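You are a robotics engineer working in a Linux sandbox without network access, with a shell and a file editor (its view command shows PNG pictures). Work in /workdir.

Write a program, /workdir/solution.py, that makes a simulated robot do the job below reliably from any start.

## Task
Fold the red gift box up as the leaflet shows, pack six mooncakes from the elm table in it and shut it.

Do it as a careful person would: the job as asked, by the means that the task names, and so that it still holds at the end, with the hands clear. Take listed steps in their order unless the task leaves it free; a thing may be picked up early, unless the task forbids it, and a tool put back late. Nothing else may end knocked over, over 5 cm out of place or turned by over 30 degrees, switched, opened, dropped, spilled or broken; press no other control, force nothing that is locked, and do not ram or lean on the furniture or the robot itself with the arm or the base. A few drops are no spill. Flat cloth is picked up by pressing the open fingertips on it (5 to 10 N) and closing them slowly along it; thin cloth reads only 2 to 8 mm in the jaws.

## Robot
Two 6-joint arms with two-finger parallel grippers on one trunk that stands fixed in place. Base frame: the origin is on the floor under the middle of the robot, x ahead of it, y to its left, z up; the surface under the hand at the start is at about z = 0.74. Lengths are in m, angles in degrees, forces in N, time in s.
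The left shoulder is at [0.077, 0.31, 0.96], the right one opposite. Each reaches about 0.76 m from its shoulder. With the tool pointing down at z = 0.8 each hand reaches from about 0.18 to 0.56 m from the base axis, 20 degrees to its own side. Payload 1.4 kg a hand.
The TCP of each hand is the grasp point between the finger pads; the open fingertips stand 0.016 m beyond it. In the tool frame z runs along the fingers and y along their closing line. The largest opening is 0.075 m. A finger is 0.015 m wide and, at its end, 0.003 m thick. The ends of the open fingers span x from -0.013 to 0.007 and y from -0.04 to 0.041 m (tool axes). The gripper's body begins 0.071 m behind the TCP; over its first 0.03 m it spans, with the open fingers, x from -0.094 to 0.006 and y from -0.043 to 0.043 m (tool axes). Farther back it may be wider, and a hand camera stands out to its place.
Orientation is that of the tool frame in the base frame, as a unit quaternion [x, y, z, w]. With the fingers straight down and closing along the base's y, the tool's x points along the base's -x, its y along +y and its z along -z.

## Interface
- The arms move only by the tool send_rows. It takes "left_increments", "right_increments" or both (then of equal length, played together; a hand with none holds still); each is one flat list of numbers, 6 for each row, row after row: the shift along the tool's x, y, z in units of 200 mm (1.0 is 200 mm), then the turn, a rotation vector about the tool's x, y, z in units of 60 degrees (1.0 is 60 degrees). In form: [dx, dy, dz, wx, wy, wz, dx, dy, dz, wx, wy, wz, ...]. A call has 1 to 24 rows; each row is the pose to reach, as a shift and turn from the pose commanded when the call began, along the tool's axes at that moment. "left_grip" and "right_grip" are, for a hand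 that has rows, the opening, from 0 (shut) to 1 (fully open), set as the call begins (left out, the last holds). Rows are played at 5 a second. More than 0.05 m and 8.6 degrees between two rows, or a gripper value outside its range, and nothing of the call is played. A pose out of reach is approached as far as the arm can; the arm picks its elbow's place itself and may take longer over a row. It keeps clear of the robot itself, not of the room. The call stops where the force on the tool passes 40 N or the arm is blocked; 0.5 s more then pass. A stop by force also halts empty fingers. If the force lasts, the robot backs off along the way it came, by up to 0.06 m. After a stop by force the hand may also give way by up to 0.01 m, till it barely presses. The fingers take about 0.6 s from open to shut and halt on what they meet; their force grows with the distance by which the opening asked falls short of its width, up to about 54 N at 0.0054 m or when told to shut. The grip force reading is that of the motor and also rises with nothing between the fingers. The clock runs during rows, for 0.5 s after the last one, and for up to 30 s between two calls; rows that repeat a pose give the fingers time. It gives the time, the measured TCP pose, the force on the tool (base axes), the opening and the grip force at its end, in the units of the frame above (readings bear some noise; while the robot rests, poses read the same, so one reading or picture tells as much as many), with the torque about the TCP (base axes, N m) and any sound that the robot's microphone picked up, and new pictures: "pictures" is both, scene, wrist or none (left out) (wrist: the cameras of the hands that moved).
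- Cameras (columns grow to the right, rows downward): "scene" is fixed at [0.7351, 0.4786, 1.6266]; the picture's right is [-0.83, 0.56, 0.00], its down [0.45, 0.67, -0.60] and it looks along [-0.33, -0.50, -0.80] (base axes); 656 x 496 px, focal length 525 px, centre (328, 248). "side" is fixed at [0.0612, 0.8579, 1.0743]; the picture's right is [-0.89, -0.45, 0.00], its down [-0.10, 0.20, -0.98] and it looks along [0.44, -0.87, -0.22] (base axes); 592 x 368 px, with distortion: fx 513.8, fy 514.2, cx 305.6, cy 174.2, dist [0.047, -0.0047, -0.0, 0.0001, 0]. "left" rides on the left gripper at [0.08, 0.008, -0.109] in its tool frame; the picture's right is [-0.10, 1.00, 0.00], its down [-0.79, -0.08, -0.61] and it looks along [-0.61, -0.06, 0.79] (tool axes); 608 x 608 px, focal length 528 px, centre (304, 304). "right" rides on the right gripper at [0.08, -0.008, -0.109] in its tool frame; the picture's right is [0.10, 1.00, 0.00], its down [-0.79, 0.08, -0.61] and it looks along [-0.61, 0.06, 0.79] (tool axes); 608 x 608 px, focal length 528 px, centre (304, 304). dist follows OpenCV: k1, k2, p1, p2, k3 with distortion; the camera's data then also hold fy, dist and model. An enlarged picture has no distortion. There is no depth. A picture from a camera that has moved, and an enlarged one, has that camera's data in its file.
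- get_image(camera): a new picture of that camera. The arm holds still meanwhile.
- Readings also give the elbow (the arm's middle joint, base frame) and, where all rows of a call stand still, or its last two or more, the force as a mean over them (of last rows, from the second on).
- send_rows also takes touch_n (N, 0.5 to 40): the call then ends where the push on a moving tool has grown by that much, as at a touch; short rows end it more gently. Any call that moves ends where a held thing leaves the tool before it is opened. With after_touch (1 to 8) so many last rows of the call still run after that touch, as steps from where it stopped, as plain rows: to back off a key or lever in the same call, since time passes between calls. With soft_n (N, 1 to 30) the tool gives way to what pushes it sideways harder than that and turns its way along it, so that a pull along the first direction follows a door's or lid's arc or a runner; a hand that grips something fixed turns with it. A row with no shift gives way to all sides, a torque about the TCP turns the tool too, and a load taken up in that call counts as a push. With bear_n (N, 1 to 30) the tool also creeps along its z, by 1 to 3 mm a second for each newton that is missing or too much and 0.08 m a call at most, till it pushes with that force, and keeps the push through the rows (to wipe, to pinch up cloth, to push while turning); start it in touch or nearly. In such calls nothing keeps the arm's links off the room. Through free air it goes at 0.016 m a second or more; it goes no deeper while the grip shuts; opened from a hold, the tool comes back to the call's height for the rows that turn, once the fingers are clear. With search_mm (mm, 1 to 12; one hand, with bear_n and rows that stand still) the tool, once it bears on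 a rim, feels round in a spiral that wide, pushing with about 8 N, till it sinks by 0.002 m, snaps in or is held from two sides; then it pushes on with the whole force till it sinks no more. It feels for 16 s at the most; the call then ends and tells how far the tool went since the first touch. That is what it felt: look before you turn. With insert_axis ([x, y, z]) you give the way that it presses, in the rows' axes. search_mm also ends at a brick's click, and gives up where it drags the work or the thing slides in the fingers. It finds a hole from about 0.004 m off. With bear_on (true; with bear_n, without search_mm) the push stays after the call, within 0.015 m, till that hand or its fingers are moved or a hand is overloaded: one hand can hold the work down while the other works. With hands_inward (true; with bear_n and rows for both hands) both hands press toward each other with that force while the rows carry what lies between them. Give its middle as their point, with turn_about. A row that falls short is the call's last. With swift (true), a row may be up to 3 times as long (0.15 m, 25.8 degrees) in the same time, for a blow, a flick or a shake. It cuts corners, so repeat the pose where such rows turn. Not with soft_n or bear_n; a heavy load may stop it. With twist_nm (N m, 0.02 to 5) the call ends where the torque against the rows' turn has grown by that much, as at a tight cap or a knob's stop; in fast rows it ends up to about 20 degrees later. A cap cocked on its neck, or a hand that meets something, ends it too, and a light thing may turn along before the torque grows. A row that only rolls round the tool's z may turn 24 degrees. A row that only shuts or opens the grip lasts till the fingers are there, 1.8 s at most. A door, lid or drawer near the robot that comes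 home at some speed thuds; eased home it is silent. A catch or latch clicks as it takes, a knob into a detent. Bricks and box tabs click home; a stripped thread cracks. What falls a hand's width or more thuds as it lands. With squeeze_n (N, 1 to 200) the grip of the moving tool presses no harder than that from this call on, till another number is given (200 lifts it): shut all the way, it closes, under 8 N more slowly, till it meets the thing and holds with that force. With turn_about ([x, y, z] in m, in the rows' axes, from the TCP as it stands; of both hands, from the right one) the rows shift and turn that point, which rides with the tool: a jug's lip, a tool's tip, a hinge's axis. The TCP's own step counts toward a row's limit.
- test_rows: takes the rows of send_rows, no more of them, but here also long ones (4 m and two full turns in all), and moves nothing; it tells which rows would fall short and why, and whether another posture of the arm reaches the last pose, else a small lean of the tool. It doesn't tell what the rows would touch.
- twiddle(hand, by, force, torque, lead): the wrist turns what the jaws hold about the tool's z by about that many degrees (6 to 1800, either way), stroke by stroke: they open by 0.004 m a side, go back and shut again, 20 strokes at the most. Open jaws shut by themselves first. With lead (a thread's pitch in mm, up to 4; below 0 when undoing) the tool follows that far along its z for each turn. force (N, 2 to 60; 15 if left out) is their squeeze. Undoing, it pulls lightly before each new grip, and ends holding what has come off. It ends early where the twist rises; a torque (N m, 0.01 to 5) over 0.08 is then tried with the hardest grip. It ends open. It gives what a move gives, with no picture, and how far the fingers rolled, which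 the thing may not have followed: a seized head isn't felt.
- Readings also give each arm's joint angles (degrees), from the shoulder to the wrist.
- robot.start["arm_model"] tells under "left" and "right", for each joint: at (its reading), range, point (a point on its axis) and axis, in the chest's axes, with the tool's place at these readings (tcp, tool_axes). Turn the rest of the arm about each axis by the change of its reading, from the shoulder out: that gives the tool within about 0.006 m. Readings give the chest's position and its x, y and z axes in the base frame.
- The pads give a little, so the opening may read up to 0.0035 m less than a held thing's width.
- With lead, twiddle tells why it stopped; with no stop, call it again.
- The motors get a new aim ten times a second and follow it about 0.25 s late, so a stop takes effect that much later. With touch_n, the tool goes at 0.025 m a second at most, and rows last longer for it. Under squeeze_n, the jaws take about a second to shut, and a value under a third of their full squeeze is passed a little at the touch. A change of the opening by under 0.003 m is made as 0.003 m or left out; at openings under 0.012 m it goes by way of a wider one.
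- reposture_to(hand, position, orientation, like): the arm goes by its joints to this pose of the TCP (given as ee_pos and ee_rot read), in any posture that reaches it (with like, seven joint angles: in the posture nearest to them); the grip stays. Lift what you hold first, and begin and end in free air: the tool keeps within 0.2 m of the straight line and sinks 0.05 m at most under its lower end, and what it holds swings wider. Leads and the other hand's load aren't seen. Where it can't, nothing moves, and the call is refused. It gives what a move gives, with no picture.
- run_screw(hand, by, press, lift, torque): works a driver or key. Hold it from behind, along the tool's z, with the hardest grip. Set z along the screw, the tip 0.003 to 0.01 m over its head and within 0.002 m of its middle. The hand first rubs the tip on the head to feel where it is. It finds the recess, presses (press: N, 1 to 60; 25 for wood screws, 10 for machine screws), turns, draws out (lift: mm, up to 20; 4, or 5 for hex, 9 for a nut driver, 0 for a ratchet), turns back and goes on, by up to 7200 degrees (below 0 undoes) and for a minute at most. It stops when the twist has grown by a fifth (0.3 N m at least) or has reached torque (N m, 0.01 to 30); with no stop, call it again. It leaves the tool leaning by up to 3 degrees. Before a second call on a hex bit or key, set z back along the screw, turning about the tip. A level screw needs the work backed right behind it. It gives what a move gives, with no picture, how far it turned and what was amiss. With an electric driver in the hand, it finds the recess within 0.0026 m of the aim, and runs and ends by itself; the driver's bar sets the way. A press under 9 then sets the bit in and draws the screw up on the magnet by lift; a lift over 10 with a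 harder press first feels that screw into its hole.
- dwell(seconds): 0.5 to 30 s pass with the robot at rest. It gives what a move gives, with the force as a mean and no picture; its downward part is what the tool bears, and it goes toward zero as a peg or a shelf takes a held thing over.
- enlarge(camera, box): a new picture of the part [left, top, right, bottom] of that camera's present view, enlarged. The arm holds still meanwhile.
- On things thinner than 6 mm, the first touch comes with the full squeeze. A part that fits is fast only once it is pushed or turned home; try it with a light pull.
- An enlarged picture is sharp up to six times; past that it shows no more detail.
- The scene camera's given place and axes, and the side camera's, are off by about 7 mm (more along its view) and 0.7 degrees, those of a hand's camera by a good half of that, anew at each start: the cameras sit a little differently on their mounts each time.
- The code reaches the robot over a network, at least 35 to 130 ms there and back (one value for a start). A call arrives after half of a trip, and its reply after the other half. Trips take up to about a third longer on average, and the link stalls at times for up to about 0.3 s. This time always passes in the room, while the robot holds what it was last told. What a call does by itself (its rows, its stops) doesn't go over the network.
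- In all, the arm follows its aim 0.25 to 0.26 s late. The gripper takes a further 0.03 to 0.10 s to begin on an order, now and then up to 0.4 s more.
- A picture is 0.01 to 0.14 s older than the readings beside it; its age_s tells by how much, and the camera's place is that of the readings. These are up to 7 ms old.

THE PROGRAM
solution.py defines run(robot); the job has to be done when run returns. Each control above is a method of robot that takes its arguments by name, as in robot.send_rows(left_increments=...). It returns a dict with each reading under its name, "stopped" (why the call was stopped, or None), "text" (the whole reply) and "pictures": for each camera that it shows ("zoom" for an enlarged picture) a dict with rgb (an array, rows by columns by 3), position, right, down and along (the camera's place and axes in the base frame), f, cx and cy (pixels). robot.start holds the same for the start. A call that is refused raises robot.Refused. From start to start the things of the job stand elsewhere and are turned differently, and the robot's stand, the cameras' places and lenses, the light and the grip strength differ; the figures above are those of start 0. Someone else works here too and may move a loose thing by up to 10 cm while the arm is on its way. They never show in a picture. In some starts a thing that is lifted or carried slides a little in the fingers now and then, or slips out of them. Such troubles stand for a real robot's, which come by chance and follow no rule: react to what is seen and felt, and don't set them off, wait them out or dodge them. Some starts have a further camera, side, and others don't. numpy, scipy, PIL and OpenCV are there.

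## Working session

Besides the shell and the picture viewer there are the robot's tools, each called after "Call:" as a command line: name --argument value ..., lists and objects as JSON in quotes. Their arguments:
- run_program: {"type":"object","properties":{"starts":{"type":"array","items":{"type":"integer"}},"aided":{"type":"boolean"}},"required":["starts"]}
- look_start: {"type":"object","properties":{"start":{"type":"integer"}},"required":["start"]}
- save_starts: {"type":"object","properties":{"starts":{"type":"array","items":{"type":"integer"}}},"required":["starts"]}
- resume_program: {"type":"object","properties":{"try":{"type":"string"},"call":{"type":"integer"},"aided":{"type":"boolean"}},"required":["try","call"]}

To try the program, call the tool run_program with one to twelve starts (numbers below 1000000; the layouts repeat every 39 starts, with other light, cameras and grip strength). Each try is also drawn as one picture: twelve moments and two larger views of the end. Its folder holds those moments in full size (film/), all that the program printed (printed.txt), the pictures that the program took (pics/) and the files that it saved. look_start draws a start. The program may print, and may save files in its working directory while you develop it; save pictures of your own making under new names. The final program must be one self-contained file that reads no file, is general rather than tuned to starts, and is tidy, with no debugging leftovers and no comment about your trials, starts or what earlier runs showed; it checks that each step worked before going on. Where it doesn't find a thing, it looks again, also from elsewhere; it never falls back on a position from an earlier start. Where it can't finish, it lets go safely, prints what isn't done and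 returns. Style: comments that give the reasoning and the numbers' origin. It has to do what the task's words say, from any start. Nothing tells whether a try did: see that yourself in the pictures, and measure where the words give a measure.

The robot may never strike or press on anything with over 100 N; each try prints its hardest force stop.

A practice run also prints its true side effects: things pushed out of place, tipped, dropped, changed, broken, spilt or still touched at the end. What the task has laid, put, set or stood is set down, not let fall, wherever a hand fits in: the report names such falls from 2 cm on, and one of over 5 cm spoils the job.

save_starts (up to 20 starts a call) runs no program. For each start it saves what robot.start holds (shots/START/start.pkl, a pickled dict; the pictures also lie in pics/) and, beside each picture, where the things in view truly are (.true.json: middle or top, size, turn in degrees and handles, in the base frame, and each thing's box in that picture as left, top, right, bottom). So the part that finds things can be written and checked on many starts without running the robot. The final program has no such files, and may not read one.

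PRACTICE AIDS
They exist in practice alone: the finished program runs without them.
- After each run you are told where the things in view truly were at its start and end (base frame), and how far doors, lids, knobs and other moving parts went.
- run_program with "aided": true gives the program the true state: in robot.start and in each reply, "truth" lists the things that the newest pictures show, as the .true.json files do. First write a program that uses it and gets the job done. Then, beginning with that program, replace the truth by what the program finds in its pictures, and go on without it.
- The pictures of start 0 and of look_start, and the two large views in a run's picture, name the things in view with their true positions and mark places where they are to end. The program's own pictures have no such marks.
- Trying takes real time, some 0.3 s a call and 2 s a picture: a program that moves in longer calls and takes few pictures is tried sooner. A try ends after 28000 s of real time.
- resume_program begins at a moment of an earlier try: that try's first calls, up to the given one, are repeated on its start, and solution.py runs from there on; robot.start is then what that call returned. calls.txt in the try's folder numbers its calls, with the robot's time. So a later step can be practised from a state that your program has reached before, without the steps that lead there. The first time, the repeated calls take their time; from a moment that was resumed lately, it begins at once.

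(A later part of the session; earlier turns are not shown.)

Call:
run_program --starts '[135,136,137,138,139,140,141,142,143,144]' --aided true

```text
start 135: the program ran to its end; ended at 959 s after 505 calls; force stops 0; side effects: none; picture: runs/127_start135/film.png
truly, at the start (base frame, m): red gift box middle [0.445, 0.029, 0.741], turned 150.0 degrees; mooncake middle [0.507, 0.268, 0.753], turned -39.0 degrees; red gift box inside top [0.444, 0.027, 0.743], turned 150.0 degrees; mooncake middle [0.664, -0.361, 0.753], turned 36.0 degrees; mooncake middle [0.474, -0.328, 0.753], turned -29.0 degrees; mooncake middle [0.392, 0.244, 0.753], turned -94.0 degrees; mooncake middle [0.378, -0.331, 0.753], turned -39.0 degrees; mooncake middle [0.662, 0.191, 0.753], turned 35.0 degrees; wide green plug middle [0.372, 0.509, 0.744], turned -107.0 degrees; small green plug middle [0.414, 0.507, 0.744], turned 88.0 degrees; wide yellow plug middle [0.452, 0.509, 0.744], turned -21.0 degrees; green lead middle [0.393, 0.395, 0.742]; small yellow plug middle [0.494, 0.507, 0.744], turned 83.0 degrees; pocket torch middle [0.568, 0.514, 0.804], turned -90.0 degrees; yellow lead middle [0.473, 0.395, 0.742]; red gift box lid middle [0.353, -0.131, 0.741], turned to -0.0 degrees (shut 90.0, open 0.0)
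truly, at the end (base frame, m): red gift box middle [0.422, 0.062, 0.741], turned 171.0 degrees; mooncake middle [0.476, 0.018, 0.756], turned -25.0 degrees; red gift box inside top [0.422, 0.061, 0.743], turned 171.0 degrees; mooncake middle [0.485, 0.075, 0.756], turned -26.0 degrees; mooncake middle [0.421, 0.028, 0.756], turned -154.0 degrees; mooncake middle [0.428, 0.086, 0.756], turned 60.0 degrees; mooncake middle [0.361, 0.039, 0.756], turned 66.0 degrees; mooncake middle [0.372, 0.093, 0.756], turned 113.0 degrees; red gift box right front ear middle [0.363, 0.143, 0.762], turned to 89.5 degrees (shut 90.0, open 0.0); red gift box right side middle [0.327, 0.077, 0.762], turned to 89.6 degrees (shut 90.0, open 0.0); red gift box wall top middle [0.433, 0.133, 0.783], turned to 82.9 degrees (shut 90.0, open 0.0); red gift box right lid wing middle [0.33, 0.072, 0.764], turned to 88.3 degrees (shut 90.0, open 0.0); red gift box front wall middle [0.434, 0.136, 0.762], turned to 89.3 degrees (shut 90.0, open 0.0); red gift box inner wall middle [0.433, 0.129, 0.763], turned to 96.0 degrees (shut 90.0, open 0.0); green lead middle [0.393, 0.395, 0.742]; red gift box lid flap middle [0.432, 0.124, 0.76], turned to 84.1 degrees (shut 90.0, open 0.0)
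truly, parts that move: red gift box lid turns from 90 (shut) to 0 (open) degrees: -0 at the start, -1.3 to 95.4 on the way, 95.4 at the end; red gift box lid flap turns from 90 (shut) to 0 (open) degrees: 0 at the start, 0 to 118.9 on the way, 84.1 at the end; red gift box right lid wing turns from 90 (shut) to 0 (open) degrees: 0 at the start, 0 to 147.9 on the way, 88.3 at the end; red gift box left lid wing turns from 90 (shut) to 0 (open) degrees: 0 at the start, -0.1 to 149.2 on the way, 88.6 at the end; red gift box back wall turns from 90 (shut) to 0 (open) degrees: -0 at the start, -5.6 to 91 on the way, 86.9 at the end; red gift box right front ear turns from 90 (shut) to 0 (open) degrees: 0 at the start, -20.5 to 146.8 on the way, 89.5 at the end; red gift box right side turns from 90 (shut) to 0 (open) degrees: 0 at the start, 0 to 145.1 on the way, 89.6 at the end; red gift box front wall turns from 90 (shut) to 0 (open) degrees: -0 at the start, -0.9 to 91.1 on the way, 89.3 at the end

start 136: the program ran to its end; ended at 1070 s after 595 calls; force stops 0; side effects: mooncake was dropped, not set down; mooncake was let fall 10 cm into its place; picture: runs/127_start136/film.png
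truly, at the start (base frame, m): red gift box middle [0.465, 0.111, 0.741], turned 160.0 degrees; mooncake middle [0.265, 0.292, 0.753], turned -101.0 degrees; red gift box inside top [0.464, 0.109, 0.743], turned 160.0 degrees; mooncake middle [0.549, -0.234, 0.753], turned -10.0 degrees; mooncake middle [0.361, -0.233, 0.753], turned -94.0 degrees; mooncake middle [0.647, 0.256, 0.753], turned 3.0 degrees; mooncake middle [0.428, 0.348, 0.753], turned -44.0 degrees; mooncake middle [0.453, -0.266, 0.753], turned -17.0 degrees; red gift box right lid wing middle [0.3, -0.028, 0.741], turned to 0.0 degrees (shut 90.0, open 0.0); red gift box lid flap middle [0.373, -0.142, 0.741], turned to 0.0 degrees (shut 90.0, open 0.0); red gift box lid middle [0.402, -0.062, 0.741], turned to 0.0 degrees (shut 90.0, open 0.0); red gift box right back ear middle [0.323, 0.062, 0.741], turned to 0.0 degrees (shut 90.0, open 0.0); red gift box right side middle [0.355, 0.151, 0.741], turned to 0.0 degrees (shut 90.0, open 0.0); red gift box right front ear middle [0.388, 0.241, 0.741], turned to 0.0 degrees (shut 90.0, open 0.0); red gift box back wall middle [0.433, 0.022, 0.741], turned to -0.0 degrees (shut 90.0, open 0.0); red gift box left lid wing middle [0.502, -0.101, 0.741], turned to 0.0 degrees (shut 90.0, open 0.0)
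truly, at the end (base frame, m): red gift box middle [0.43, 0.066, 0.741], turned 172.0 degrees; mooncake middle [0.36, -0.065, 0.758], turned 105.0 degrees; red gift box inside top [0.43, 0.064, 0.743], turned 172.0 degrees; mooncake middle [0.481, 0.023, 0.756], turned -54.0 degrees; mooncake middle [0.493, 0.078, 0.756], turned -57.0 degrees; mooncake middle [0.43, 0.03, 0.756], turned -148.0 degrees; mooncake middle [0.434, 0.089, 0.756], turned -161.0 degrees; mooncake middle [0.37, 0.04, 0.756], turned 12.0 degrees; red gift box wall top middle [0.44, 0.136, 0.783], turned to 84.0 degrees (shut 90.0, open 0.0); red gift box front wall middle [0.44, 0.139, 0.762], turned to 89.3 degrees (shut 90.0, open 0.0); red gift box inner wall middle [0.439, 0.132, 0.763], turned to 94.9 degrees (shut 90.0, open 0.0); red gift box right front ear middle [0.369, 0.146, 0.763], turned to 89.5 degrees (shut 90.0, open 0.0); red gift box lid flap middle [0.394, -0.188, 0.77], turned to 70.5 degrees (shut 90.0, open 0.0); red gift box left front ear middle [0.51, 0.126, 0.763], turned to 89.5 degrees (shut 90.0, open 0.0); red gift box right lid wing middle [0.313, -0.105, 0.764], turned to 88.6 degrees (shut 90.0, open 0.0); red gift box lid middle [0.404, -0.117, 0.748], turned to 5.4 degrees (shut 90.0, open 0.0)
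truly, parts that move: red gift box right lid wing turns from 90 (shut) to 0 (open) degrees: 0 at the start, 0 to 148.1 on the way, 88.6 at the end; red gift box lid flap turns from 90 (shut) to 0 (open) degrees: 0 at the start, 0 to 120.2 on the way, 70.5 at the end; red gift box lid turns from 90 (shut) to 0 (open) degrees: 0 at the start, -1.5 to 18.4 on the way, 5.4 at the end; red gift box right back ear turns from 90 (shut) to 0 (open) degrees: 0 at the start, -19.1 to 146.6 on the way, 86.8 at the end; red gift box right side turns from 90 (shut) to 0 (open) degrees: 0 at the start, 0 to 144.3 on the way, 88.7 at the end; red gift box right front ear turns from 90 (shut) to 0 (open) degrees: 0 at the start, -18.6 to 147.2 on the way, 89.5 at the end; red gift box back wall turns from 90 (shut) to 0 (open) degrees: -0 at the start, -6.1 to 67.8 on the way, 0 at the end; red gift box left lid wing turns from 90 (shut) to 0 (open) degrees: 0 at the start, -0.8 to 149.1 on the way, 89.2 at the end
cake 6: what was held has left the jaws
cake 6: no way is free
cake 6: no way is free
cake 6: no way is free
cake 6: no way is free
cake 6: no way is free
cake 6: no way is free
Not done: cake 6 doesn't work out.

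start 137: the program ran to its end; ended at 949 s after 483 calls; force stops 0; side effects: none; picture: runs/127_start137/film.png
truly, at the start (base frame, m): red gift box middle [0.531, 0.03, 0.741], turned 147.0 degrees; mooncake middle [0.479, -0.306, 0.753], turned 1.0 degrees; red gift box inside top [0.53, 0.028, 0.743], turned 147.0 degrees; mooncake middle [0.473, 0.25, 0.753], turned -40.0 degrees; mooncake middle [0.396, 0.247, 0.753], turned -87.0 degrees; mooncake middle [0.672, 0.268, 0.753], turned 10.0 degrees; mooncake middle [0.374, -0.279, 0.753], turned -85.0 degrees; mooncake middle [0.648, -0.313, 0.753], turned -13.0 degrees; red gift box right back ear middle [0.382, 0.014, 0.741], turned to 0.0 degrees (shut 90.0, open 0.0); red gift box right side middle [0.433, 0.093, 0.741], turned to 0.0 degrees (shut 90.0, open 0.0); red gift box right lid wing middle [0.339, -0.069, 0.741], turned to 0.0 degrees (shut 90.0, open 0.0); red gift box right front ear middle [0.485, 0.174, 0.741], turned to 0.0 degrees (shut 90.0, open 0.0); red gift box lid flap middle [0.385, -0.197, 0.741], turned to 0.0 degrees (shut 90.0, open 0.0); red gift box back wall middle [0.48, -0.05, 0.741], turned to -0.0 degrees (shut 90.0, open 0.0); red gift box lid middle [0.431, -0.125, 0.741], turned to 0.0 degrees (shut 90.0, open 0.0); red gift box front wall middle [0.582, 0.109, 0.741], turned to -0.0 degrees (shut 90.0, open 0.0)
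truly, at the end (base frame, m): red gift box middle [0.425, 0.065, 0.741], turned 172.0 degrees; mooncake middle [0.479, 0.023, 0.756], turned -69.0 degrees; red gift box inside top [0.424, 0.063, 0.743], turned 172.0 degrees; mooncake middle [0.487, 0.079, 0.756], turned 153.0 degrees; mooncake middle [0.418, 0.029, 0.756], turned 24.0 degrees; mooncake middle [0.43, 0.087, 0.756], turned 61.0 degrees; mooncake middle [0.363, 0.042, 0.756], turned -58.0 degrees; mooncake middle [0.371, 0.095, 0.756], turned -100.0 degrees; red gift box right front ear middle [0.364, 0.145, 0.762], turned to 89.5 degrees (shut 90.0, open 0.0); red gift box wall top middle [0.435, 0.135, 0.783], turned to 82.1 degrees (shut 90.0, open 0.0); red gift box front wall middle [0.435, 0.138, 0.762], turned to 89.3 degrees (shut 90.0, open 0.0); red gift box inner wall middle [0.434, 0.131, 0.763], turned to 96.8 degrees (shut 90.0, open 0.0); red gift box lid flap middle [0.433, 0.128, 0.76], turned to 86.9 degrees (shut 90.0, open 0.0); red gift box right side middle [0.329, 0.079, 0.762], turned to 89.4 degrees (shut 90.0, open 0.0); red gift box right lid wing middle [0.333, 0.075, 0.764], turned to 88.5 degrees (shut 90.0, open 0.0); red gift box lid middle [0.424, 0.06, 0.779], turned to 93.2 degrees (shut 90.0, open 0.0)
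truly, parts that move: red gift box right back ear turns from 90 (shut) to 0 (open) degrees: 0 at the start, -20.5 to 146.1 on the way, 89.5 at the end; red gift box right side turns from 90 (shut) to 0 (open) degrees: 0 at the start, 0 to 144.9 on the way, 89.4 at the end; red gift box right lid wing turns from 90 (shut) to 0 (open) degrees: 0 at the start, 0 to 148 on the way, 88.5 at the end; red gift box right front ear turns from 90 (shut) to 0 (open) degrees: 0 at the start, -20 to 146.2 on the way, 89.5 at the end; red gift box lid flap turns from 90 (shut) to 0 (open) degrees: 0 at the start, 0 to 119.1 on the way, 86.9 at the end; red gift box back wall turns from 90 (shut) to 0 (open) degrees: -0 at the start, -3.6 to 91.2 on the way, 89.7 at the end; red gift box lid turns from 90 (shut) to 0 (open) degrees: 0 at the start, -1.5 to 93.2 on the way, 93.2 at the end; red gift box front wall turns from 90 (shut) to 0 (open) degrees: -0 at the start, -0.6 to 91.4 on the way, 89.3 at the end
cake 1: the left jaws don't hold what they should

start 138: the program ran to its end; ended at 1108 s after 573 calls; force stops 0; side effects: none; picture: runs/127_start138/film.png
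truly, at the start (base frame, m): red gift box middle [0.465, 0.026, 0.741], turned -153.0 degrees; mooncake middle [0.443, -0.299, 0.753], turned -53.0 degrees; red gift box inside top [0.466, 0.024, 0.743], turned -153.0 degrees; mooncake middle [0.336, 0.249, 0.753], turned -53.0 degrees; mooncake middle [0.607, -0.345, 0.753], turned -12.0 degrees; mooncake middle [0.605, 0.217, 0.753], turned 26.0 degrees; mooncake middle [0.435, 0.288, 0.753], turned -25.0 degrees; mooncake middle [0.344, -0.302, 0.753], turned -48.0 degrees; red gift box right front ear middle [0.317, 0.06, 0.741], turned to 0.0 degrees (shut 90.0, open 0.0); red gift box inner wall middle [0.401, 0.153, 0.741], turned to 0.0 degrees (shut 90.0, open 0.0); red gift box wall top middle [0.412, 0.132, 0.741], turned to -0.0 degrees (shut 90.0, open 0.0); red gift box front wall middle [0.422, 0.11, 0.741], turned to -0.0 degrees (shut 90.0, open 0.0); red gift box right side middle [0.36, -0.027, 0.741], turned to 0.0 degrees (shut 90.0, open 0.0); red gift box right back ear middle [0.402, -0.111, 0.741], turned to 0.0 degrees (shut 90.0, open 0.0); red gift box right lid wing middle [0.452, -0.19, 0.741], turned to 0.0 degrees (shut 90.0, open 0.0); red gift box left front ear middle [0.526, 0.164, 0.741], turned to 0.0 degrees (shut 90.0, open 0.0)
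truly, at the end (base frame, m): red gift box middle [0.427, 0.055, 0.741], turned 169.0 degrees; mooncake middle [0.48, 0.006, 0.756], turned -7.0 degrees; red gift box inside top [0.427, 0.054, 0.743], turned 169.0 degrees; mooncake middle [0.491, 0.068, 0.756], turned -146.0 degrees; mooncake middle [0.427, 0.02, 0.756], turned -144.0 degrees; mooncake middle [0.364, 0.034, 0.756], turned 5.0 degrees; mooncake middle [0.379, 0.092, 0.756], turned 40.0 degrees; red gift box right side middle [0.332, 0.073, 0.762], turned to 89.6 degrees (shut 90.0, open 0.0); red gift box wall top middle [0.44, 0.125, 0.783], turned to 81.5 degrees (shut 90.0, open 0.0); red gift box right lid wing middle [0.336, 0.067, 0.764], turned to 88.1 degrees (shut 90.0, open 0.0); red gift box front wall middle [0.441, 0.128, 0.762], turned to 89.3 degrees (shut 90.0, open 0.0); red gift box inner wall middle [0.44, 0.121, 0.763], turned to 97.4 degrees (shut 90.0, open 0.0); red gift box lid flap middle [0.439, 0.117, 0.76], turned to 84.1 degrees (shut 90.0, open 0.0); red gift box lid middle [0.426, 0.048, 0.779], turned to 95.4 degrees (shut 90.0, open 0.0); green lead middle [0.393, 0.445, 0.742]; red gift box left front ear middle [0.51, 0.112, 0.762], turned to 89.5 degrees (shut 90.0, open 0.0)
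truly, parts that move: red gift box right front ear turns from 90 (shut) to 0 (open) degrees: 0 at the start, -19.2 to 146.6 on the way, 89.5 at the end; red gift box inner wall turns from 90 (shut) to 0 (open) degrees: 0 at the start, 0 to 109.7 on the way, 97.4 at the end; red gift box wall top turns from 90 (shut) to 0 (open) degrees: -0 at the start, -0.1 to 113.3 on the way, 81.5 at the end; red gift box front wall turns from 90 (shut) to 0 (open) degrees: -0 at the start, -3.1 to 90.8 on the way, 89.3 at the end; red gift box right side turns from 90 (shut) to 0 (open) degrees: 0 at the start, 0 to 144.5 on the way, 89.6 at the end; red gift box right back ear turns from 90 (shut) to 0 (open) degrees: 0 at the start, -19.6 to 145.6 on the way, 89.3 at the end; red gift box right lid wing turns from 90 (shut) to 0 (open) degrees: 0 at the start, 0 to 147.5 on the way, 88.1 at the end; red gift box left front ear turns from 90 (shut) to 0 (open) degrees: 0 at the start, -27.5 to 146.1 on the way, 89.5 at the end
RollFront: the tabs haven't clicked

start 139: the program ran to its end; ended at 1007 s after 511 calls; force stops 0; side effects: none; picture: runs/127_start139/film.png
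truly, at the start (base frame, m): red gift box middle [0.468, 0.003, 0.741], turned -156.0 degrees; mooncake middle [0.564, 0.232, 0.753], turned -17.0 degrees; red gift box inside top [0.469, 0.001, 0.743], turned -156.0 degrees; mooncake middle [0.476, 0.268, 0.753], turned -36.0 degrees; mooncake middle [0.603, -0.332, 0.753], turned 7.0 degrees; mooncake middle [0.479, -0.339, 0.753], turned -27.0 degrees; mooncake middle [0.362, 0.231, 0.753], turned -105.0 degrees; mooncake middle [0.393, -0.289, 0.753], turned -99.0 degrees; red gift box right front ear middle [0.322, 0.043, 0.741], turned to 0.0 degrees (shut 90.0, open 0.0); red gift box inner wall middle [0.41, 0.132, 0.741], turned to 0.0 degrees (shut 90.0, open 0.0); red gift box wall top middle [0.42, 0.111, 0.741], turned to -0.0 degrees (shut 90.0, open 0.0); red gift box front wall middle [0.429, 0.089, 0.741], turned to -0.0 degrees (shut 90.0, open 0.0); red gift box right side middle [0.361, -0.045, 0.741], turned to 0.0 degrees (shut 90.0, open 0.0); red gift box right back ear middle [0.4, -0.131, 0.741], turned to 0.0 degrees (shut 90.0, open 0.0); red gift box left front ear middle [0.535, 0.138, 0.741], turned to 0.0 degrees (shut 90.0, open 0.0); red gift box right lid wing middle [0.446, -0.212, 0.741], turned to 0.0 degrees (shut 90.0, open 0.0)
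truly, at the end (base frame, m): red gift box middle [0.433, 0.065, 0.741], turned 171.0 degrees; mooncake middle [0.374, 0.043, 0.756], turned 20.0 degrees; red gift box inside top [0.433, 0.064, 0.743], turned 171.0 degrees; mooncake middle [0.484, 0.021, 0.756], turned -49.0 degrees; mooncake middle [0.496, 0.08, 0.756], turned -157.0 degrees; mooncake middle [0.431, 0.029, 0.756], turned 174.0 degrees; mooncake middle [0.44, 0.091, 0.756], turned 49.0 degrees; mooncake middle [0.383, 0.099, 0.756], turned 62.0 degrees; red gift box right front ear middle [0.375, 0.147, 0.762], turned to 89.5 degrees (shut 90.0, open 0.0); red gift box right side middle [0.338, 0.081, 0.762], turned to 89.6 degrees (shut 90.0, open 0.0); red gift box wall top middle [0.445, 0.135, 0.783], turned to 81.0 degrees (shut 90.0, open 0.0); red gift box right lid wing middle [0.341, 0.076, 0.764], turned to 87.8 degrees (shut 90.0, open 0.0); red gift box front wall middle [0.445, 0.139, 0.762], turned to 89.3 degrees (shut 90.0, open 0.0); red gift box inner wall middle [0.444, 0.132, 0.763], turned to 97.9 degrees (shut 90.0, open 0.0); red gift box lid flap middle [0.443, 0.127, 0.76], turned to 84.2 degrees (shut 90.0, open 0.0); red gift box lid middle [0.432, 0.058, 0.78], turned to 95.3 degrees (shut 90.0, open 0.0)
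truly, parts that move: red gift box right front ear turns from 90 (shut) to 0 (open) degrees: 0 at the start, -22.1 to 145.3 on the way, 89.5 at the end; red gift box inner wall turns from 90 (shut) to 0 (open) degrees: 0 at the start, 0 to 110.6 on the way, 97.9 at the end; red gift box wall top turns from 90 (shut) to 0 (open) degrees: -0 at the start, -0.1 to 114.6 on the way, 81 at the end; red gift box front wall turns from 90 (shut) to 0 (open) degrees: -0 at the start, -0.5 to 90.7 on the way, 89.3 at the end; red gift box right side turns from 90 (shut) to 0 (open) degrees: 0 at the start, 0 to 145.6 on the way, 89.6 at the end; red gift box right back ear turns from 90 (shut) to 0 (open) degrees: 0 at the start, -22.6 to 145.3 on the way, 89.3 at the end; red gift box left front ear turns from 90 (shut) to 0 (open) degrees: 0 at the start, -26.3 to 147.5 on the way, 89.5 at the end; red gift box right lid wing turns from 90 (shut) to 0 (open) degrees: 0 at the start, 0 to 147 on the way, 87.8 at the end
cake 3: the left jaws don't hold what they should

start 140: the program ran to its end; ended at 975 s after 509 calls; force stops 0; side effects: none; picture: runs/127_start140/film.png
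truly, at the start (base frame, m): red gift box middle [0.395, 0.015, 0.741], turned -178.0 degrees; mooncake middle [0.535, 0.204, 0.753], turned 13.0 degrees; red gift box inside top [0.395, 0.014, 0.743], turned -178.0 degrees; mooncake middle [0.427, -0.329, 0.753], turned -3.0 degrees; mooncake middle [0.36, 0.245, 0.753], turned -59.0 degrees; mooncake middle [0.456, 0.286, 0.753], turned -50.0 degrees; mooncake middle [0.345, -0.336, 0.753], turned -62.0 degrees; mooncake middle [0.599, -0.279, 0.753], turned 54.0 degrees; red gift box right back ear middle [0.281, -0.082, 0.741], turned to 0.0 degrees (shut 90.0, open 0.0); red gift box right lid wing middle [0.294, -0.175, 0.741], turned to 0.0 degrees (shut 90.0, open 0.0); red gift box back wall middle [0.398, -0.08, 0.741], turned to -0.0 degrees (shut 90.0, open 0.0); red gift box lid middle [0.401, -0.169, 0.741], turned to 0.0 degrees (shut 90.0, open 0.0); red gift box right side middle [0.278, 0.012, 0.741], turned to 0.0 degrees (shut 90.0, open 0.0); green lead middle [0.343, 0.445, 0.742]; red gift box lid flap middle [0.403, -0.254, 0.741], turned to 0.0 degrees (shut 90.0, open 0.0); wide green plug middle [0.322, 0.559, 0.744], turned -107.0 degrees
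truly, at the end (base frame, m): red gift box middle [0.424, 0.065, 0.741], turned 164.0 degrees; mooncake middle [0.471, 0.016, 0.756], turned 1.0 degrees; red gift box inside top [0.423, 0.064, 0.743], turned 164.0 degrees; mooncake middle [0.488, 0.072, 0.756], turned 174.0 degrees; mooncake middle [0.418, 0.033, 0.756], turned -134.0 degrees; mooncake middle [0.363, 0.051, 0.756], turned 72.0 degrees; mooncake middle [0.378, 0.108, 0.756], turned 60.0 degrees; red gift box right front ear middle [0.376, 0.153, 0.762], turned to 89.5 degrees (shut 90.0, open 0.0); red gift box wall top middle [0.444, 0.134, 0.783], turned to 83.0 degrees (shut 90.0, open 0.0); red gift box right side middle [0.331, 0.092, 0.762], turned to 89.6 degrees (shut 90.0, open 0.0); red gift box right lid wing middle [0.334, 0.086, 0.764], turned to 88.2 degrees (shut 90.0, open 0.0); red gift box front wall middle [0.445, 0.137, 0.762], turned to 89.3 degrees (shut 90.0, open 0.0); red gift box inner wall middle [0.443, 0.13, 0.763], turned to 95.9 degrees (shut 90.0, open 0.0); red gift box lid flap middle [0.441, 0.126, 0.76], turned to 84.0 degrees (shut 90.0, open 0.0); red gift box lid middle [0.422, 0.059, 0.779], turned to 95.6 degrees (shut 90.0, open 0.0); green lead middle [0.343, 0.445, 0.742]
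truly, parts that move: red gift box right back ear turns from 90 (shut) to 0 (open) degrees: 0 at the start, -21.4 to 146.2 on the way, 89.2 at the end; red gift box right lid wing turns from 90 (shut) to 0 (open) degrees: 0 at the start, 0 to 148.1 on the way, 88.2 at the end; red gift box back wall turns from 90 (shut) to 0 (open) degrees: -0 at the start, -0.6 to 90.7 on the way, 86.8 at the end; red gift box lid turns from 90 (shut) to 0 (open) degrees: 0 at the start, -0.2 to 95.6 on the way, 95.6 at the end; red gift box right side turns from 90 (shut) to 0 (open) degrees: 0 at the start, 0 to 145.2 on the way, 89.6 at the end; red gift box lid flap turns from 90 (shut) to 0 (open) degrees: 0 at the start, -0.6 to 118.7 on the way, 84 at the end; red gift box right front ear turns from 90 (shut) to 0 (open) degrees: 0 at the start, -20.9 to 147.2 on the way, 89.5 at the end; red gift box inner wall turns from 90 (shut) to 0 (open) degrees: 0 at the start, -0.1 to 109 on the way, 95.9 at the end

start 141: the program ran to its end; ended at 1052 s after 601 calls; force stops 0; side effects: none; picture: runs/127_start141/film.png
truly, at the start (base frame, m): red gift box middle [0.481, -0.014, 0.741], turned -179.0 degrees; mooncake middle [0.634, 0.225, 0.753], turned 8.0 degrees; red gift box inside top [0.481, -0.016, 0.743], turned -179.0 degrees; mooncake middle [0.534, -0.38, 0.753], turned -16.0 degrees; mooncake middle [0.644, -0.393, 0.753], turned 50.0 degrees; mooncake middle [0.438, -0.365, 0.753], turned -77.0 degrees; mooncake middle [0.455, 0.228, 0.753], turned -86.0 degrees; mooncake middle [0.554, 0.227, 0.753], turned -72.0 degrees; red gift box right lid wing middle [0.379, -0.204, 0.741], turned to 0.0 degrees (shut 90.0, open 0.0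); wide green plug middle [0.422, 0.509, 0.744], turned -107.0 degrees; small green plug middle [0.464, 0.507, 0.744], turned 88.0 degrees; red gift box lid flap middle [0.488, -0.284, 0.741], turned to 0.0 degrees (shut 90.0, open 0.0); red gift box lid middle [0.486, -0.198, 0.741], turned to 0.0 degrees (shut 90.0, open 0.0); green lead middle [0.443, 0.395, 0.742]; wide yellow plug middle [0.502, 0.509, 0.744], turned -21.0 degrees; red gift box right back ear middle [0.367, -0.111, 0.741], turned to 0.0 degrees (shut 90.0, open 0.0)
truly, at the end (base frame, m): red gift box middle [0.405, 0.088, 0.741], turned 171.0 degrees; mooncake middle [0.455, 0.043, 0.756], turned -97.0 degrees; red gift box inside top [0.405, 0.086, 0.743], turned 171.0 degrees; mooncake middle [0.47, 0.094, 0.756], turned -53.0 degrees; mooncake middle [0.406, 0.05, 0.756], turned -171.0 degrees; mooncake middle [0.47, 0.12, 0.78], turned 61.0 degrees; mooncake middle [0.413, 0.111, 0.756], turned 73.0 degrees; mooncake middle [0.346, 0.064, 0.756], turned 27.0 degrees; red gift box wall top middle [0.417, 0.158, 0.783], turned to 81.1 degrees (shut 90.0, open 0.0); red gift box lid flap middle [0.366, -0.15, 0.819], turned to 71.0 degrees (shut 90.0, open 0.0); red gift box front wall middle [0.417, 0.161, 0.762], turned to 89.3 degrees (shut 90.0, open 0.0); red gift box right front ear middle [0.346, 0.169, 0.763], turned to 89.5 degrees (shut 90.0, open 0.0); red gift box inner wall middle [0.416, 0.154, 0.763], turned to 97.8 degrees (shut 90.0, open 0.0); green lead middle [0.443, 0.395, 0.742]; red gift box left front ear middle [0.487, 0.146, 0.763], turned to 89.5 degrees (shut 90.0, open 0.0); red gift box right lid wing middle [0.286, -0.07, 0.793], turned to 88.5 degrees (shut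 90.0, open 0.0)
truly, parts that move: red gift box right lid wing turns from 90 (shut) to 0 (open) degrees: 0 at the start, 0 to 148 on the way, 88.5 at the end; red gift box lid flap turns from 90 (shut) to 0 (open) degrees: 0 at the start, 0 to 120.6 on the way, 71 at the end; red gift box lid turns from 90 (shut) to 0 (open) degrees: 0 at the start, -1.7 to 10.3 on the way, 7.1 at the end; red gift box right back ear turns from 90 (shut) to 0 (open) degrees: 0 at the start, -20.2 to 146.5 on the way, 86.8 at the end; red gift box right side turns from 90 (shut) to 0 (open) degrees: 0 at the start, 0 to 144.7 on the way, 88.6 at the end; red gift box right front ear turns from 90 (shut) to 0 (open) degrees: 0 at the start, -19.7 to 144.5 on the way, 89.5 at the end; red gift box back wall turns from 90 (shut) to 0 (open) degrees: -0 at the start, -0.5 to 71.6 on the way, 14.6 at the end; red gift box inner wall turns from 90 (shut) to 0 (open) degrees: 0 at the start, -0.1 to 108.9 on the way, 97.8 at the end
cake 6: no way is free
cake 6: no way is free
cake 6: no way is free
cake 6: no way is free
cake 6: no way is free
cake 6: no way is free
cake 6: no way is free
Not done: cake 6 doesn't work out.

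start 142: the program ran to its end; ended at 915 s after 455 calls; force stops 0; side effects: none; picture: runs/127_start142/film.png
truly, at the start (base frame, m): red gift box middle [0.469, 0.035, 0.741], turned 146.0 degrees; mooncake middle [0.422, 0.247, 0.753], turned -95.0 degrees; red gift box inside top [0.468, 0.033, 0.743], turned 146.0 degrees; mooncake middle [0.489, -0.279, 0.753], turned 10.0 degrees; mooncake middle [0.574, 0.227, 0.753], turned -7.0 degrees; mooncake middle [0.417, -0.337, 0.753], turned -79.0 degrees; mooncake middle [0.595, -0.231, 0.753], turned -7.0 degrees; mooncake middle [0.496, 0.308, 0.753], turned -29.0 degrees; red gift box right lid wing middle [0.276, -0.061, 0.741], turned to 0.0 degrees (shut 90.0, open 0.0); red gift box lid flap middle [0.319, -0.189, 0.741], turned to 0.0 degrees (shut 90.0, open 0.0); red gift box lid middle [0.366, -0.118, 0.741], turned to 0.0 degrees (shut 90.0, open 0.0); green lead middle [0.393, 0.445, 0.742]; red gift box right back ear middle [0.32, 0.022, 0.741], turned to 0.0 degrees (shut 90.0, open 0.0); wide green plug middle [0.372, 0.559, 0.744], turned -107.0 degrees; red gift box back wall middle [0.416, -0.044, 0.741], turned to -0.0 degrees (shut 90.0, open 0.0); small green plug middle [0.414, 0.557, 0.744], turned 88.0 degrees
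truly, at the end (base frame, m): red gift box middle [0.439, 0.068, 0.741], turned 172.0 degrees; mooncake middle [0.496, 0.023, 0.756], turned -32.0 degrees; red gift box inside top [0.439, 0.066, 0.743], turned 172.0 degrees; mooncake middle [0.499, 0.08, 0.756], turned 144.0 degrees; mooncake middle [0.438, 0.034, 0.756], turned 46.0 degrees; mooncake middle [0.443, 0.091, 0.756], turned 24.0 degrees; mooncake middle [0.38, 0.043, 0.756], turned -6.0 degrees; mooncake middle [0.388, 0.1, 0.756], turned 26.0 degrees; red gift box right front ear middle [0.378, 0.148, 0.762], turned to 89.5 degrees (shut 90.0, open 0.0); red gift box right side middle [0.343, 0.081, 0.762], turned to 89.3 degrees (shut 90.0, open 0.0); red gift box wall top middle [0.449, 0.138, 0.783], turned to 85.8 degrees (shut 90.0, open 0.0); red gift box right lid wing middle [0.347, 0.078, 0.764], turned to 88.3 degrees (shut 90.0, open 0.0); red gift box front wall middle [0.449, 0.141, 0.762], turned to 89.3 degrees (shut 90.0, open 0.0); red gift box inner wall middle [0.448, 0.134, 0.763], turned to 93.2 degrees (shut 90.0, open 0.0); red gift box lid flap middle [0.448, 0.131, 0.76], turned to 87.4 degrees (shut 90.0, open 0.0); green lead middle [0.393, 0.445, 0.742]
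truly, parts that move: red gift box right lid wing turns from 90 (shut) to 0 (open) degrees: 0 at the start, 0 to 147.8 on the way, 88.3 at the end; red gift box lid flap turns from 90 (shut) to 0 (open) degrees: 0 at the start, 0 to 118.9 on the way, 87.4 at the end; red gift box lid turns from 90 (shut) to 0 (open) degrees: 0 at the start, -1.3 to 92.8 on the way, 92.8 at the end; red gift box right back ear turns from 90 (shut) to 0 (open) degrees: 0 at the start, -22.9 to 145.6 on the way, 89.7 at the end; red gift box back wall turns from 90 (shut) to 0 (open) degrees: -0 at the start, -2.8 to 90.9 on the way, 90.3 at the end; red gift box left lid wing turns from 90 (shut) to 0 (open) degrees: 0 at the start, 0 to 149.7 on the way, 89.5 at the end; red gift box right front ear turns from 90 (shut) to 0 (open) degrees: 0 at the start, -22.4 to 146.5 on the way, 89.5 at the end; red gift box right side turns from 90 (shut) to 0 (open) degrees: 0 at the start, 0 to 145.8 on the way, 89.3 at the end

start 143: the program ran to its end; ended at 936 s after 481 calls; force stops 0; side effects: none; picture: runs/127_start143/film.png
truly, at the start (base frame, m): red gift box middle [0.404, -0.036, 0.741], turned 175.0 degrees; mooncake middle [0.617, 0.141, 0.753], turned -21.0 degrees; red gift box inside top [0.404, -0.037, 0.743], turned 175.0 degrees; mooncake middle [0.403, -0.392, 0.753], turned -69.0 degrees; mooncake middle [0.499, -0.369, 0.753], turned -5.0 degrees; mooncake middle [0.345, 0.212, 0.753], turned -72.0 degrees; mooncake middle [0.676, -0.295, 0.753], turned 32.0 degrees; mooncake middle [0.433, 0.211, 0.753], turned -11.0 degrees; red gift box right lid wing middle [0.281, -0.213, 0.741], turned to 0.0 degrees (shut 90.0, open 0.0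); red gift box right back ear middle [0.28, -0.119, 0.741], turned to 0.0 degrees (shut 90.0, open 0.0); red gift box lid middle [0.388, -0.219, 0.741], turned to 0.0 degrees (shut 90.0, open 0.0); red gift box back wall middle [0.396, -0.13, 0.741], turned to -0.0 degrees (shut 90.0, open 0.0); wide green plug middle [0.372, 0.509, 0.744], turned -107.0 degrees; green lead middle [0.393, 0.395, 0.742]; red gift box right side middle [0.288, -0.026, 0.741], turned to 0.0 degrees (shut 90.0, open 0.0); small green plug middle [0.414, 0.507, 0.744], turned 88.0 degrees
truly, at the end (base frame, m): red gift box middle [0.42, 0.064, 0.741], turned 171.0 degrees; mooncake middle [0.475, 0.016, 0.756], turned -114.0 degrees; red gift box inside top [0.419, 0.062, 0.743], turned 171.0 degrees; mooncake middle [0.482, 0.074, 0.756], turned -98.0 degrees; mooncake middle [0.415, 0.029, 0.756], turned 35.0 degrees; mooncake middle [0.359, 0.042, 0.756], turned 51.0 degrees; mooncake middle [0.368, 0.096, 0.756], turned 111.0 degrees; red gift box right front ear middle [0.361, 0.145, 0.762], turned to 89.5 degrees (shut 90.0, open 0.0); red gift box wall top middle [0.431, 0.134, 0.783], turned to 82.2 degrees (shut 90.0, open 0.0); red gift box front wall middle [0.431, 0.137, 0.762], turned to 89.3 degrees (shut 90.0, open 0.0); red gift box inner wall middle [0.43, 0.13, 0.763], turned to 96.7 degrees (shut 90.0, open 0.0); red gift box lid flap middle [0.43, 0.127, 0.76], turned to 86.8 degrees (shut 90.0, open 0.0); red gift box right side middle [0.324, 0.079, 0.762], turned to 89.4 degrees (shut 90.0, open 0.0); red gift box right lid wing middle [0.328, 0.075, 0.764], turned to 88.7 degrees (shut 90.0, open 0.0); green lead middle [0.393, 0.395, 0.742]; red gift box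 lid middle [0.419, 0.059, 0.779], turned to 93.3 degrees (shut 90.0, open 0.0)
truly, parts that move: red gift box right lid wing turns from 90 (shut) to 0 (open) degrees: 0 at the start, 0 to 148.3 on the way, 88.7 at the end; red gift box right back ear turns from 90 (shut) to 0 (open) degrees: 0 at the start, -21.9 to 146.3 on the way, 89.5 at the end; red gift box lid turns from 90 (shut) to 0 (open) degrees: 0 at the start, -1.2 to 93.3 on the way, 93.3 at the end; red gift box back wall turns from 90 (shut) to 0 (open) degrees: -0 at the start, -4.3 to 91.3 on the way, 89.6 at the end; red gift box right side turns from 90 (shut) to 0 (open) degrees: 0 at the start, 0 to 145.4 on the way, 89.4 at the end; red gift box lid flap turns from 90 (shut) to 0 (open) degrees: 0 at the start, 0 to 119 on the way, 86.8 at the end; red gift box left lid wing turns from 90 (shut) to 0 (open) degrees: 0 at the start, 0 to 149.6 on the way, 89.4 at the end; red gift box inner wall turns from 90 (shut) to 0 (open) degrees: 0 at the start, 0 to 108.5 on the way, 96.7 at the end

start 144: the program ran to its end; ended at 1013 s after 525 calls; force stops 0; side effects: none; picture: runs/127_start144/film.png
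truly, at the start (base frame, m): red gift box middle [0.49, 0.047, 0.741], turned -166.0 degrees; mooncake middle [0.34, 0.286, 0.753], turned -81.0 degrees; red gift box inside top [0.49, 0.046, 0.743], turned -166.0 degrees; mooncake middle [0.476, 0.287, 0.753], turned -33.0 degrees; mooncake middle [0.387, -0.301, 0.753], turned -11.0 degrees; mooncake middle [0.347, -0.185, 0.753], turned -45.0 degrees; mooncake middle [0.618, 0.299, 0.753], turned -9.0 degrees; mooncake middle [0.497, -0.364, 0.753], turned 58.0 degrees; green lead middle [0.393, 0.445, 0.742]; wide green plug middle [0.372, 0.559, 0.744], turned -107.0 degrees; small green plug middle [0.414, 0.557, 0.744], turned 88.0 degrees; red gift box right back ear middle [0.4, -0.073, 0.741], turned to 0.0 degrees (shut 90.0, open 0.0); wide yellow plug middle [0.452, 0.559, 0.744], turned -21.0 degrees; yellow lead middle [0.473, 0.445, 0.742]; red gift box right side middle [0.376, 0.018, 0.741], turned to 0.0 degrees (shut 90.0, open 0.0); red gift box right lid wing middle [0.432, -0.161, 0.741], turned to 0.0 degrees (shut 90.0, open 0.0)
truly, at the end (base frame, m): red gift box middle [0.42, 0.067, 0.741], turned 171.0 degrees; mooncake middle [0.367, 0.098, 0.756], turned -118.0 degrees; red gift box inside top [0.42, 0.066, 0.743], turned 171.0 degrees; mooncake middle [0.476, 0.022, 0.756], turned -139.0 degrees; mooncake middle [0.483, 0.081, 0.756], turned 36.0 degrees; mooncake middle [0.417, 0.031, 0.756], turned -156.0 degrees; mooncake middle [0.425, 0.092, 0.756], turned 161.0 degrees; mooncake middle [0.358, 0.042, 0.756], turned 63.0 degrees; red gift box right front ear middle [0.36, 0.148, 0.762], turned to 89.5 degrees (shut 90.0, open 0.0); red gift box right side middle [0.324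, 0.082, 0.762], turned to 89.4 degrees (shut 90.0, open 0.0); red gift box wall top middle [0.43, 0.138, 0.783], turned to 83.3 degrees (shut 90.0, open 0.0); red gift box right lid wing middle [0.328, 0.078, 0.764], turned to 88.2 degrees (shut 90.0, open 0.0); red gift box front wall middle [0.431, 0.141, 0.762], turned to 89.3 degrees (shut 90.0, open 0.0); red gift box inner wall middle [0.43, 0.134, 0.763], turned to 95.6 degrees (shut 90.0, open 0.0); red gift box lid flap middle [0.429, 0.13, 0.76], turned to 87.3 degrees (shut 90.0, open 0.0); red gift box lid middle [0.419, 0.062, 0.779], turned to 92.9 degrees (shut 90.0, open 0.0)
truly, parts that move: red gift box right back ear turns from 90 (shut) to 0 (open) degrees: 0 at the start, -20 to 146.3 on the way, 89.5 at the end; red gift box right side turns from 90 (shut) to 0 (open) degrees: 0 at the start, 0 to 144.7 on the way, 89.4 at the end; red gift box right lid wing turns from 90 (shut) to 0 (open) degrees: 0 at the start, 0 to 147.6 on the way, 88.2 at the end; red gift box right front ear turns from 90 (shut) to 0 (open) degrees: 0 at the start, -19.6 to 147.1 on the way, 89.5 at the end; red gift box inner wall turns from 90 (shut) to 0 (open) degrees: 0 at the start, -0.1 to 111 on the way, 95.6 at the end; red gift box wall top turns from 90 (shut) to 0 (open) degrees: -0 at the start, -0.1 to 115.6 on the way, 83.3 at the end; red gift box front wall turns from 90 (shut) to 0 (open) degrees: -0 at the start, -0.5 to 90.8 on the way, 89.3 at the end; red gift box left front ear turns from 90 (shut) to 0 (open) degrees: 0 at the start, -27.8 to 145.7 on the way, 89.5 at the end
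cake 5: the right jaws don't hold what they should
```

```bash
cd /workdir; sed -n '/^CAKE_SQUEEZE/,$p' src/6_steps.py
```

```text
CAKE_SQUEEZE = 4  # cakes keep a dent from 7 N on
TILTS = (-20, -10, 0, 8, 18, 30, 40, 46, 50)
# For a cake at the end of the arm's reach the fingertips stop short of its middle, and they stay higher
# to keep the camera off the table. That will do to draw it nearer, but not to pack it.
FAR_TILTS = (52, 53)
GRASPS = np.array([(-20, -2.5, 17), (46, 5, 17), (50, 3, 14), (52, -2, 12), (53, -7, 11)])  # tilt, mm beyond, mm down


class Put(Task):
    """The jaws round the upper part of a cake, whose top is given in the box frame."""

    place = FoldFlap.place

    def __init__(self, cell, top):
        self.cell, self.top, self.name = cell, top, (type(self).__name__, *np.round(top[:2], 1))
        self.grid = [TILTS if in_tray(top) else TILTS + FAR_TILTS, range(60, 301, 15)]
        self.by_tilt = {(side, way.how[0]): way for side in SIDES for way in self.ways(cell.belief.box, side, 120)[::-1]}

    def grasp(self, tilt, azimuth, width):
        beyond, down = (MM * np.interp(tilt, GRASPS[:, 0], values) for values in GRASPS.T[1:])
        tip = self.top + beyond * heading(azimuth) - down * Z
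        return Key(pose(aim(heading(azimuth, tilt), -heading(azimuth)), tip), width, touch=("floor",))

    def keys(self, *how):
        key = self.grasp(*how, 0.054)
        return [key.but(0.055 * Z), key.but(0.025 * Z), key]


class Pick(Put):
    def __init__(self, cell, cake):
        self.cake = cake
        with cell.room.without([cake]):
            super().__init__(cell, apply(inverse(cell.belief.box), cake))

    def keys(self, *how):
        key = self.grasp(*how, 0.068)
        return [key.but(0.012 * Z, back=0.078), key.but(0.024 * Z, back=0.008), key]

    def pairs(self, put):
        """The ways to take this cake and to set it down that go together, each with its score."""
        return [(min(way.score, put.by_tilt[tilt].score), way, put.by_tilt[tilt])
                for tilt, way in self.by_tilt.items() if tilt in put.by_tilt]


def carriage(cell, side, start, end):
    """Keys from over one place to over another, with their margin and their cost.

    A cake may slip, so it goes round the lid and no higher than it and the hand have to.
    """
    box, folds, hand = cell.belief.box, cell.belief.folds, cell.hands[side]
    outline = apply(fold(np.degrees(cell.belief["folds"]))[RIM_PANEL], RIM_AT)
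    cakes, rises, options = cell.room.all_cakes(box), np.arange(0, 0.13, 0.015), []
    tops, a, b = apply(inverse(box), cakes), start.T[:3, 3], end.T[:3, 3]

    def judge(shares, places, heights, berth):
        turns = turn(Z, shares * yaw_of(end.T @ inverse(start.T))) @ start.T[:3, :3]
        keys = [Key(T, 2 * CAKE_RADIUS) for T in pose(turns, np.column_stack([places, heights]))]
        batch = Batch(keys, folds)
        q = cell.joints(side, batch, box)[0]
        clear = cell.clearance(side, batch, np.arange(len(keys)), box, q, q, cakes, berth)[0]
        return np.fmin(hand.spare(q), clear), keys

    for via in [(a + b)[:2] / 2, *grid((0.17, -0.17), (a[1], a[1] / 2))]:
        corners = np.array([a[:2], via, (via[0], (via[1] + b[1]) / 2), b[:2]])
        run = np.r_[0, np.cumsum(length(np.diff(corners, axis=0)))]
        shares = np.linspace(0, 1, int(run[-1] / 0.02) + 2)
        places = np.column_stack([np.interp(shares * run[-1], run, corners[:, k]) for k in (0, 1)])
        berth = np.minimum(0.25 * run[-1] * np.minimum(shares, 1 - shares), 0.012)
        below = np.maximum(np.where(cdist(places, outline[:, :2]) < 0.04, outline[:, 2], 0).max(1),
                           np.where(cdist(places, tops[:, :2]) < 0.062, tops[:, 2], 0).max(1, initial=0))
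        heights = (below + 0.011 + a[2])[:, None] + rises
        shares_, places_, berth_ = (np.repeat(values, len(rises), 0) for values in (shares, places, berth))
        margins = judge(shares_, places_, heights.ravel(), berth_)[0].reshape(heights.shape)
        lowest = np.argmax(margins > np.minimum(margins.max(1, keepdims=True) - 0.1, AMPLE), 1)
        heights = ndimage.maximum_filter1d(heights[:, 0] + rises[lowest], 3)
        margins, keys = judge(shares, places, heights, berth)
        options.append((margins.min(), 2 * heights.max() + 0.3 * run[-1], keys))
    return max(options, key=lambda option: min(option[0], AMPLE) - option[1])


def resting_places(cell, cake, goal):
    """The nearest free places for a cake that an arm reaches well, clear of the box's way to a goal.

    Other things lie on the table's left part, so there only a place where a cake has been will do.
    """
    room, box = cell.room, cell.belief.box
    places = grid(np.arange(room.edge + 0.05, 0.62, 0.03), np.arange(room.end + 0.07, 0.2, 0.03), [cake[2]])
    places = np.vstack([places, *room.vacated])
    motions = blend(box, goal, np.linspace(0, 1, 5))[:, None] @ fold(np.degrees(cell.belief["folds"]))
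    with room.without([cake]):
        gaps = np.min([from_panels(motions, places).min((0, 1)) - 0.055, from_cakes(places, room.all_cakes(box)) - 0.045,
                       cdist(places, room.leaflet).min(1) - 0.08, length(places - cake) - 0.04], 0)
    reach = length(abs(places[:, :2]) - [0.06, 0.3])  # from the nearer arm's foot
    order = np.argsort(length(places - cake) + 3 * np.maximum(abs(reach - 0.39) - 0.09, 0))
    return list(apply(inverse(box), places[order][gaps[order] > 0][:8]))


class MoveCake(Task):
    """Carry one of some cakes to one of some places, which are given in the box frame."""

    def __init__(self, cell, cakes, places):
        super().__init__(cell)
        self.picks = [Pick(cell, cake) for cake in cakes]
        with cell.room.without(cakes if len(cakes) == 1 else []):
            self.puts = [Put(cell, place) for place in places]

    def course(self, way, aid):
        with self.cell.room.without([way.task.cake]):
            return carriage(self.cell, way.side, way.task.keys(*way.how)[2], aid.task.keys(*aid.how)[2])

    def plan(self, box, count=8):
        def worth(score, way, aid):
            """Cakes that lie far off need a flat hand, for which the box has room only early on."""
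            return min(score, AMPLE) - abs(way.how[0] - 18) / 400 + 0.1 * way.task.cake[0]

        options = [(-9, -9, None, None)]
        pairs = [pair for pick in self.picks for put in self.puts for pair in pick.pairs(put)]
        for score, way, aid in sorted(pairs, key=lambda pair: -worth(*pair))[:count]:
            margin, cost, _ = self.course(way, aid)
            options.append((worth(min(score, margin), way, aid) - cost, min(score, margin), way, aid))
        return max(options, key=lambda option: option[0])[1:]

    def do(self, way, aid):
        cell, room, side, pick = self.cell, self.cell.room, way.side, way.task
        cell.travel({other(side): cell.lookouts(other(side), np.concatenate([way.swept, aid.swept]))[0],
                     side: pick.keys(*way.how)[0]})
        room.notice(cell.belief, cell.belief.admit(cell.picture(side)))
        near = [cake for cake in room.loose if length(cake - pick.cake) < 0.025]
        if not near:
            raise Trouble("a cake isn't where it was")
        pick.cake, pick.top = near[0], apply(inverse(cell.belief.box), near[0])
        if not cell.hands[side].spare(cell.commands(side, pick.keys(*way.how))).min() > min(way.score, GOOD) - 0.1:
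            # Seen from close by, the cake lies farther off and needs a flatter hand.
            pick = Pick(cell, pick.cake)
            pairs = [pair for pair in pick.pairs(aid.task) if pair[1].side == side and pair[0] > 0]
            if not pairs:
                raise Trouble("a cake is beyond reach")
            _, way, aid = max(pairs, key=lambda pair: pair[0])
            cell.travel({side: pick.keys(*way.how)[0]})
        picks, puts, keys = pick.keys(*way.how), aid.task.keys(*aid.how), self.course(way, aid)[2]
        cell.do(side, *picks[1:], pace=(0.014, 6, 8), hold=1)
        room.loose = [cake for cake in room.loose if cake is not pick.cake]
        cell.pinch(side, picks[2], 2 * CAKE_RADIUS, CAKE_SQUEEZE)
        try:
            cell.do(side, *keys, pace=(0.03, 7, 12), hold=1, holding=True)
            cell.hands[side].anchor()
            cell.check_grip(side, 2 * CAKE_RADIUS)
            if in_tray(aid.task.top):
                cell.glance(side)
            cell.do(side, puts[2], pace=SLOW, hold=1, holding=True)
        except Trouble:
            # A cake that is still held goes back, or it would fall when the jaws open.
            if cell.hands[side].width > 0.03:
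                nearest = np.argmin([length((key.T - cell.tip(side))[:3, 3]) for key in keys])
                cell.do(side, *keys[nearest::-1], picks[2], hold=1)
            raise
        cell.do(side, puts[2], grip=puts[2].width, squeeze_n=FULL_SQUEEZE, hold=2)
        if in_tray(aid.task.top):
            room.packed.append(aid.task.top)
        else:
            room.loose.append(apply(cell.belief.box, aid.task.top))
        room.vacated.append(pick.cake)
        cell.do(side, *puts[1::-1])


class Pack(MoveCake):
    """Bring a cake to the next free spot; one that has fallen into the box comes first."""

    def __init__(self, cell):
        room = cell.room
        strays = [cake for cake in room.loose if in_tray(apply(inverse(cell.belief.box), cake))]
        super().__init__(cell, strays[:1] or room.loose, room.free_spots()[:1])
        self.name = f"cake {len(room.packed) + 1}"

    def staging(self, now, wanted):
        """The move of a cake to a place from which it can be packed with a score, and its plan; else None."""
        cell, box = self.cell, self.cell.belief.box
        for pick in self.picks:
            places = [place for place in resting_places(cell, pick.cake, box)
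                      if any(pair[0] > wanted for pair in Pick(cell, apply(box, place)).pairs(self.puts[0]))]
            move = MoveCake(cell, [pick.cake], places)
            plan = move.plan(box)
            if plan[0] > max(now + 0.12, -0.3):
                return move, plan
        return None

    def detour(self, now):
        """Where no wrist can do it in one go: a move of a cake or of the box that helps, with its plan; else None."""
        put = self.puts[0]
        put.sides = sorted({way.side for pick in self.picks for way in pick.by_tilt.values() if way.score > 0}) or SIDES
        return (self.staging(now, max(now + 0.12, GOOD)) or better_place(self.cell, put, put.plan(self.cell.belief.box)[0])
                or self.staging(now, max(now + 0.12, 0)))
```

```bash
cd /workdir; for s in 136 141; do grep "@" runs/127_start$s/out.txt | sed -n '/^fl*@/,$p' | sed -E 's/ (ba|li|fl|fr|ri|in|sN|sF|feN|feF|beN|beF|wN|wF)-?[0-9]+//g; s/\[real.*//' | cut -c1-170 | head -32; done
```

```text
(no output)
```

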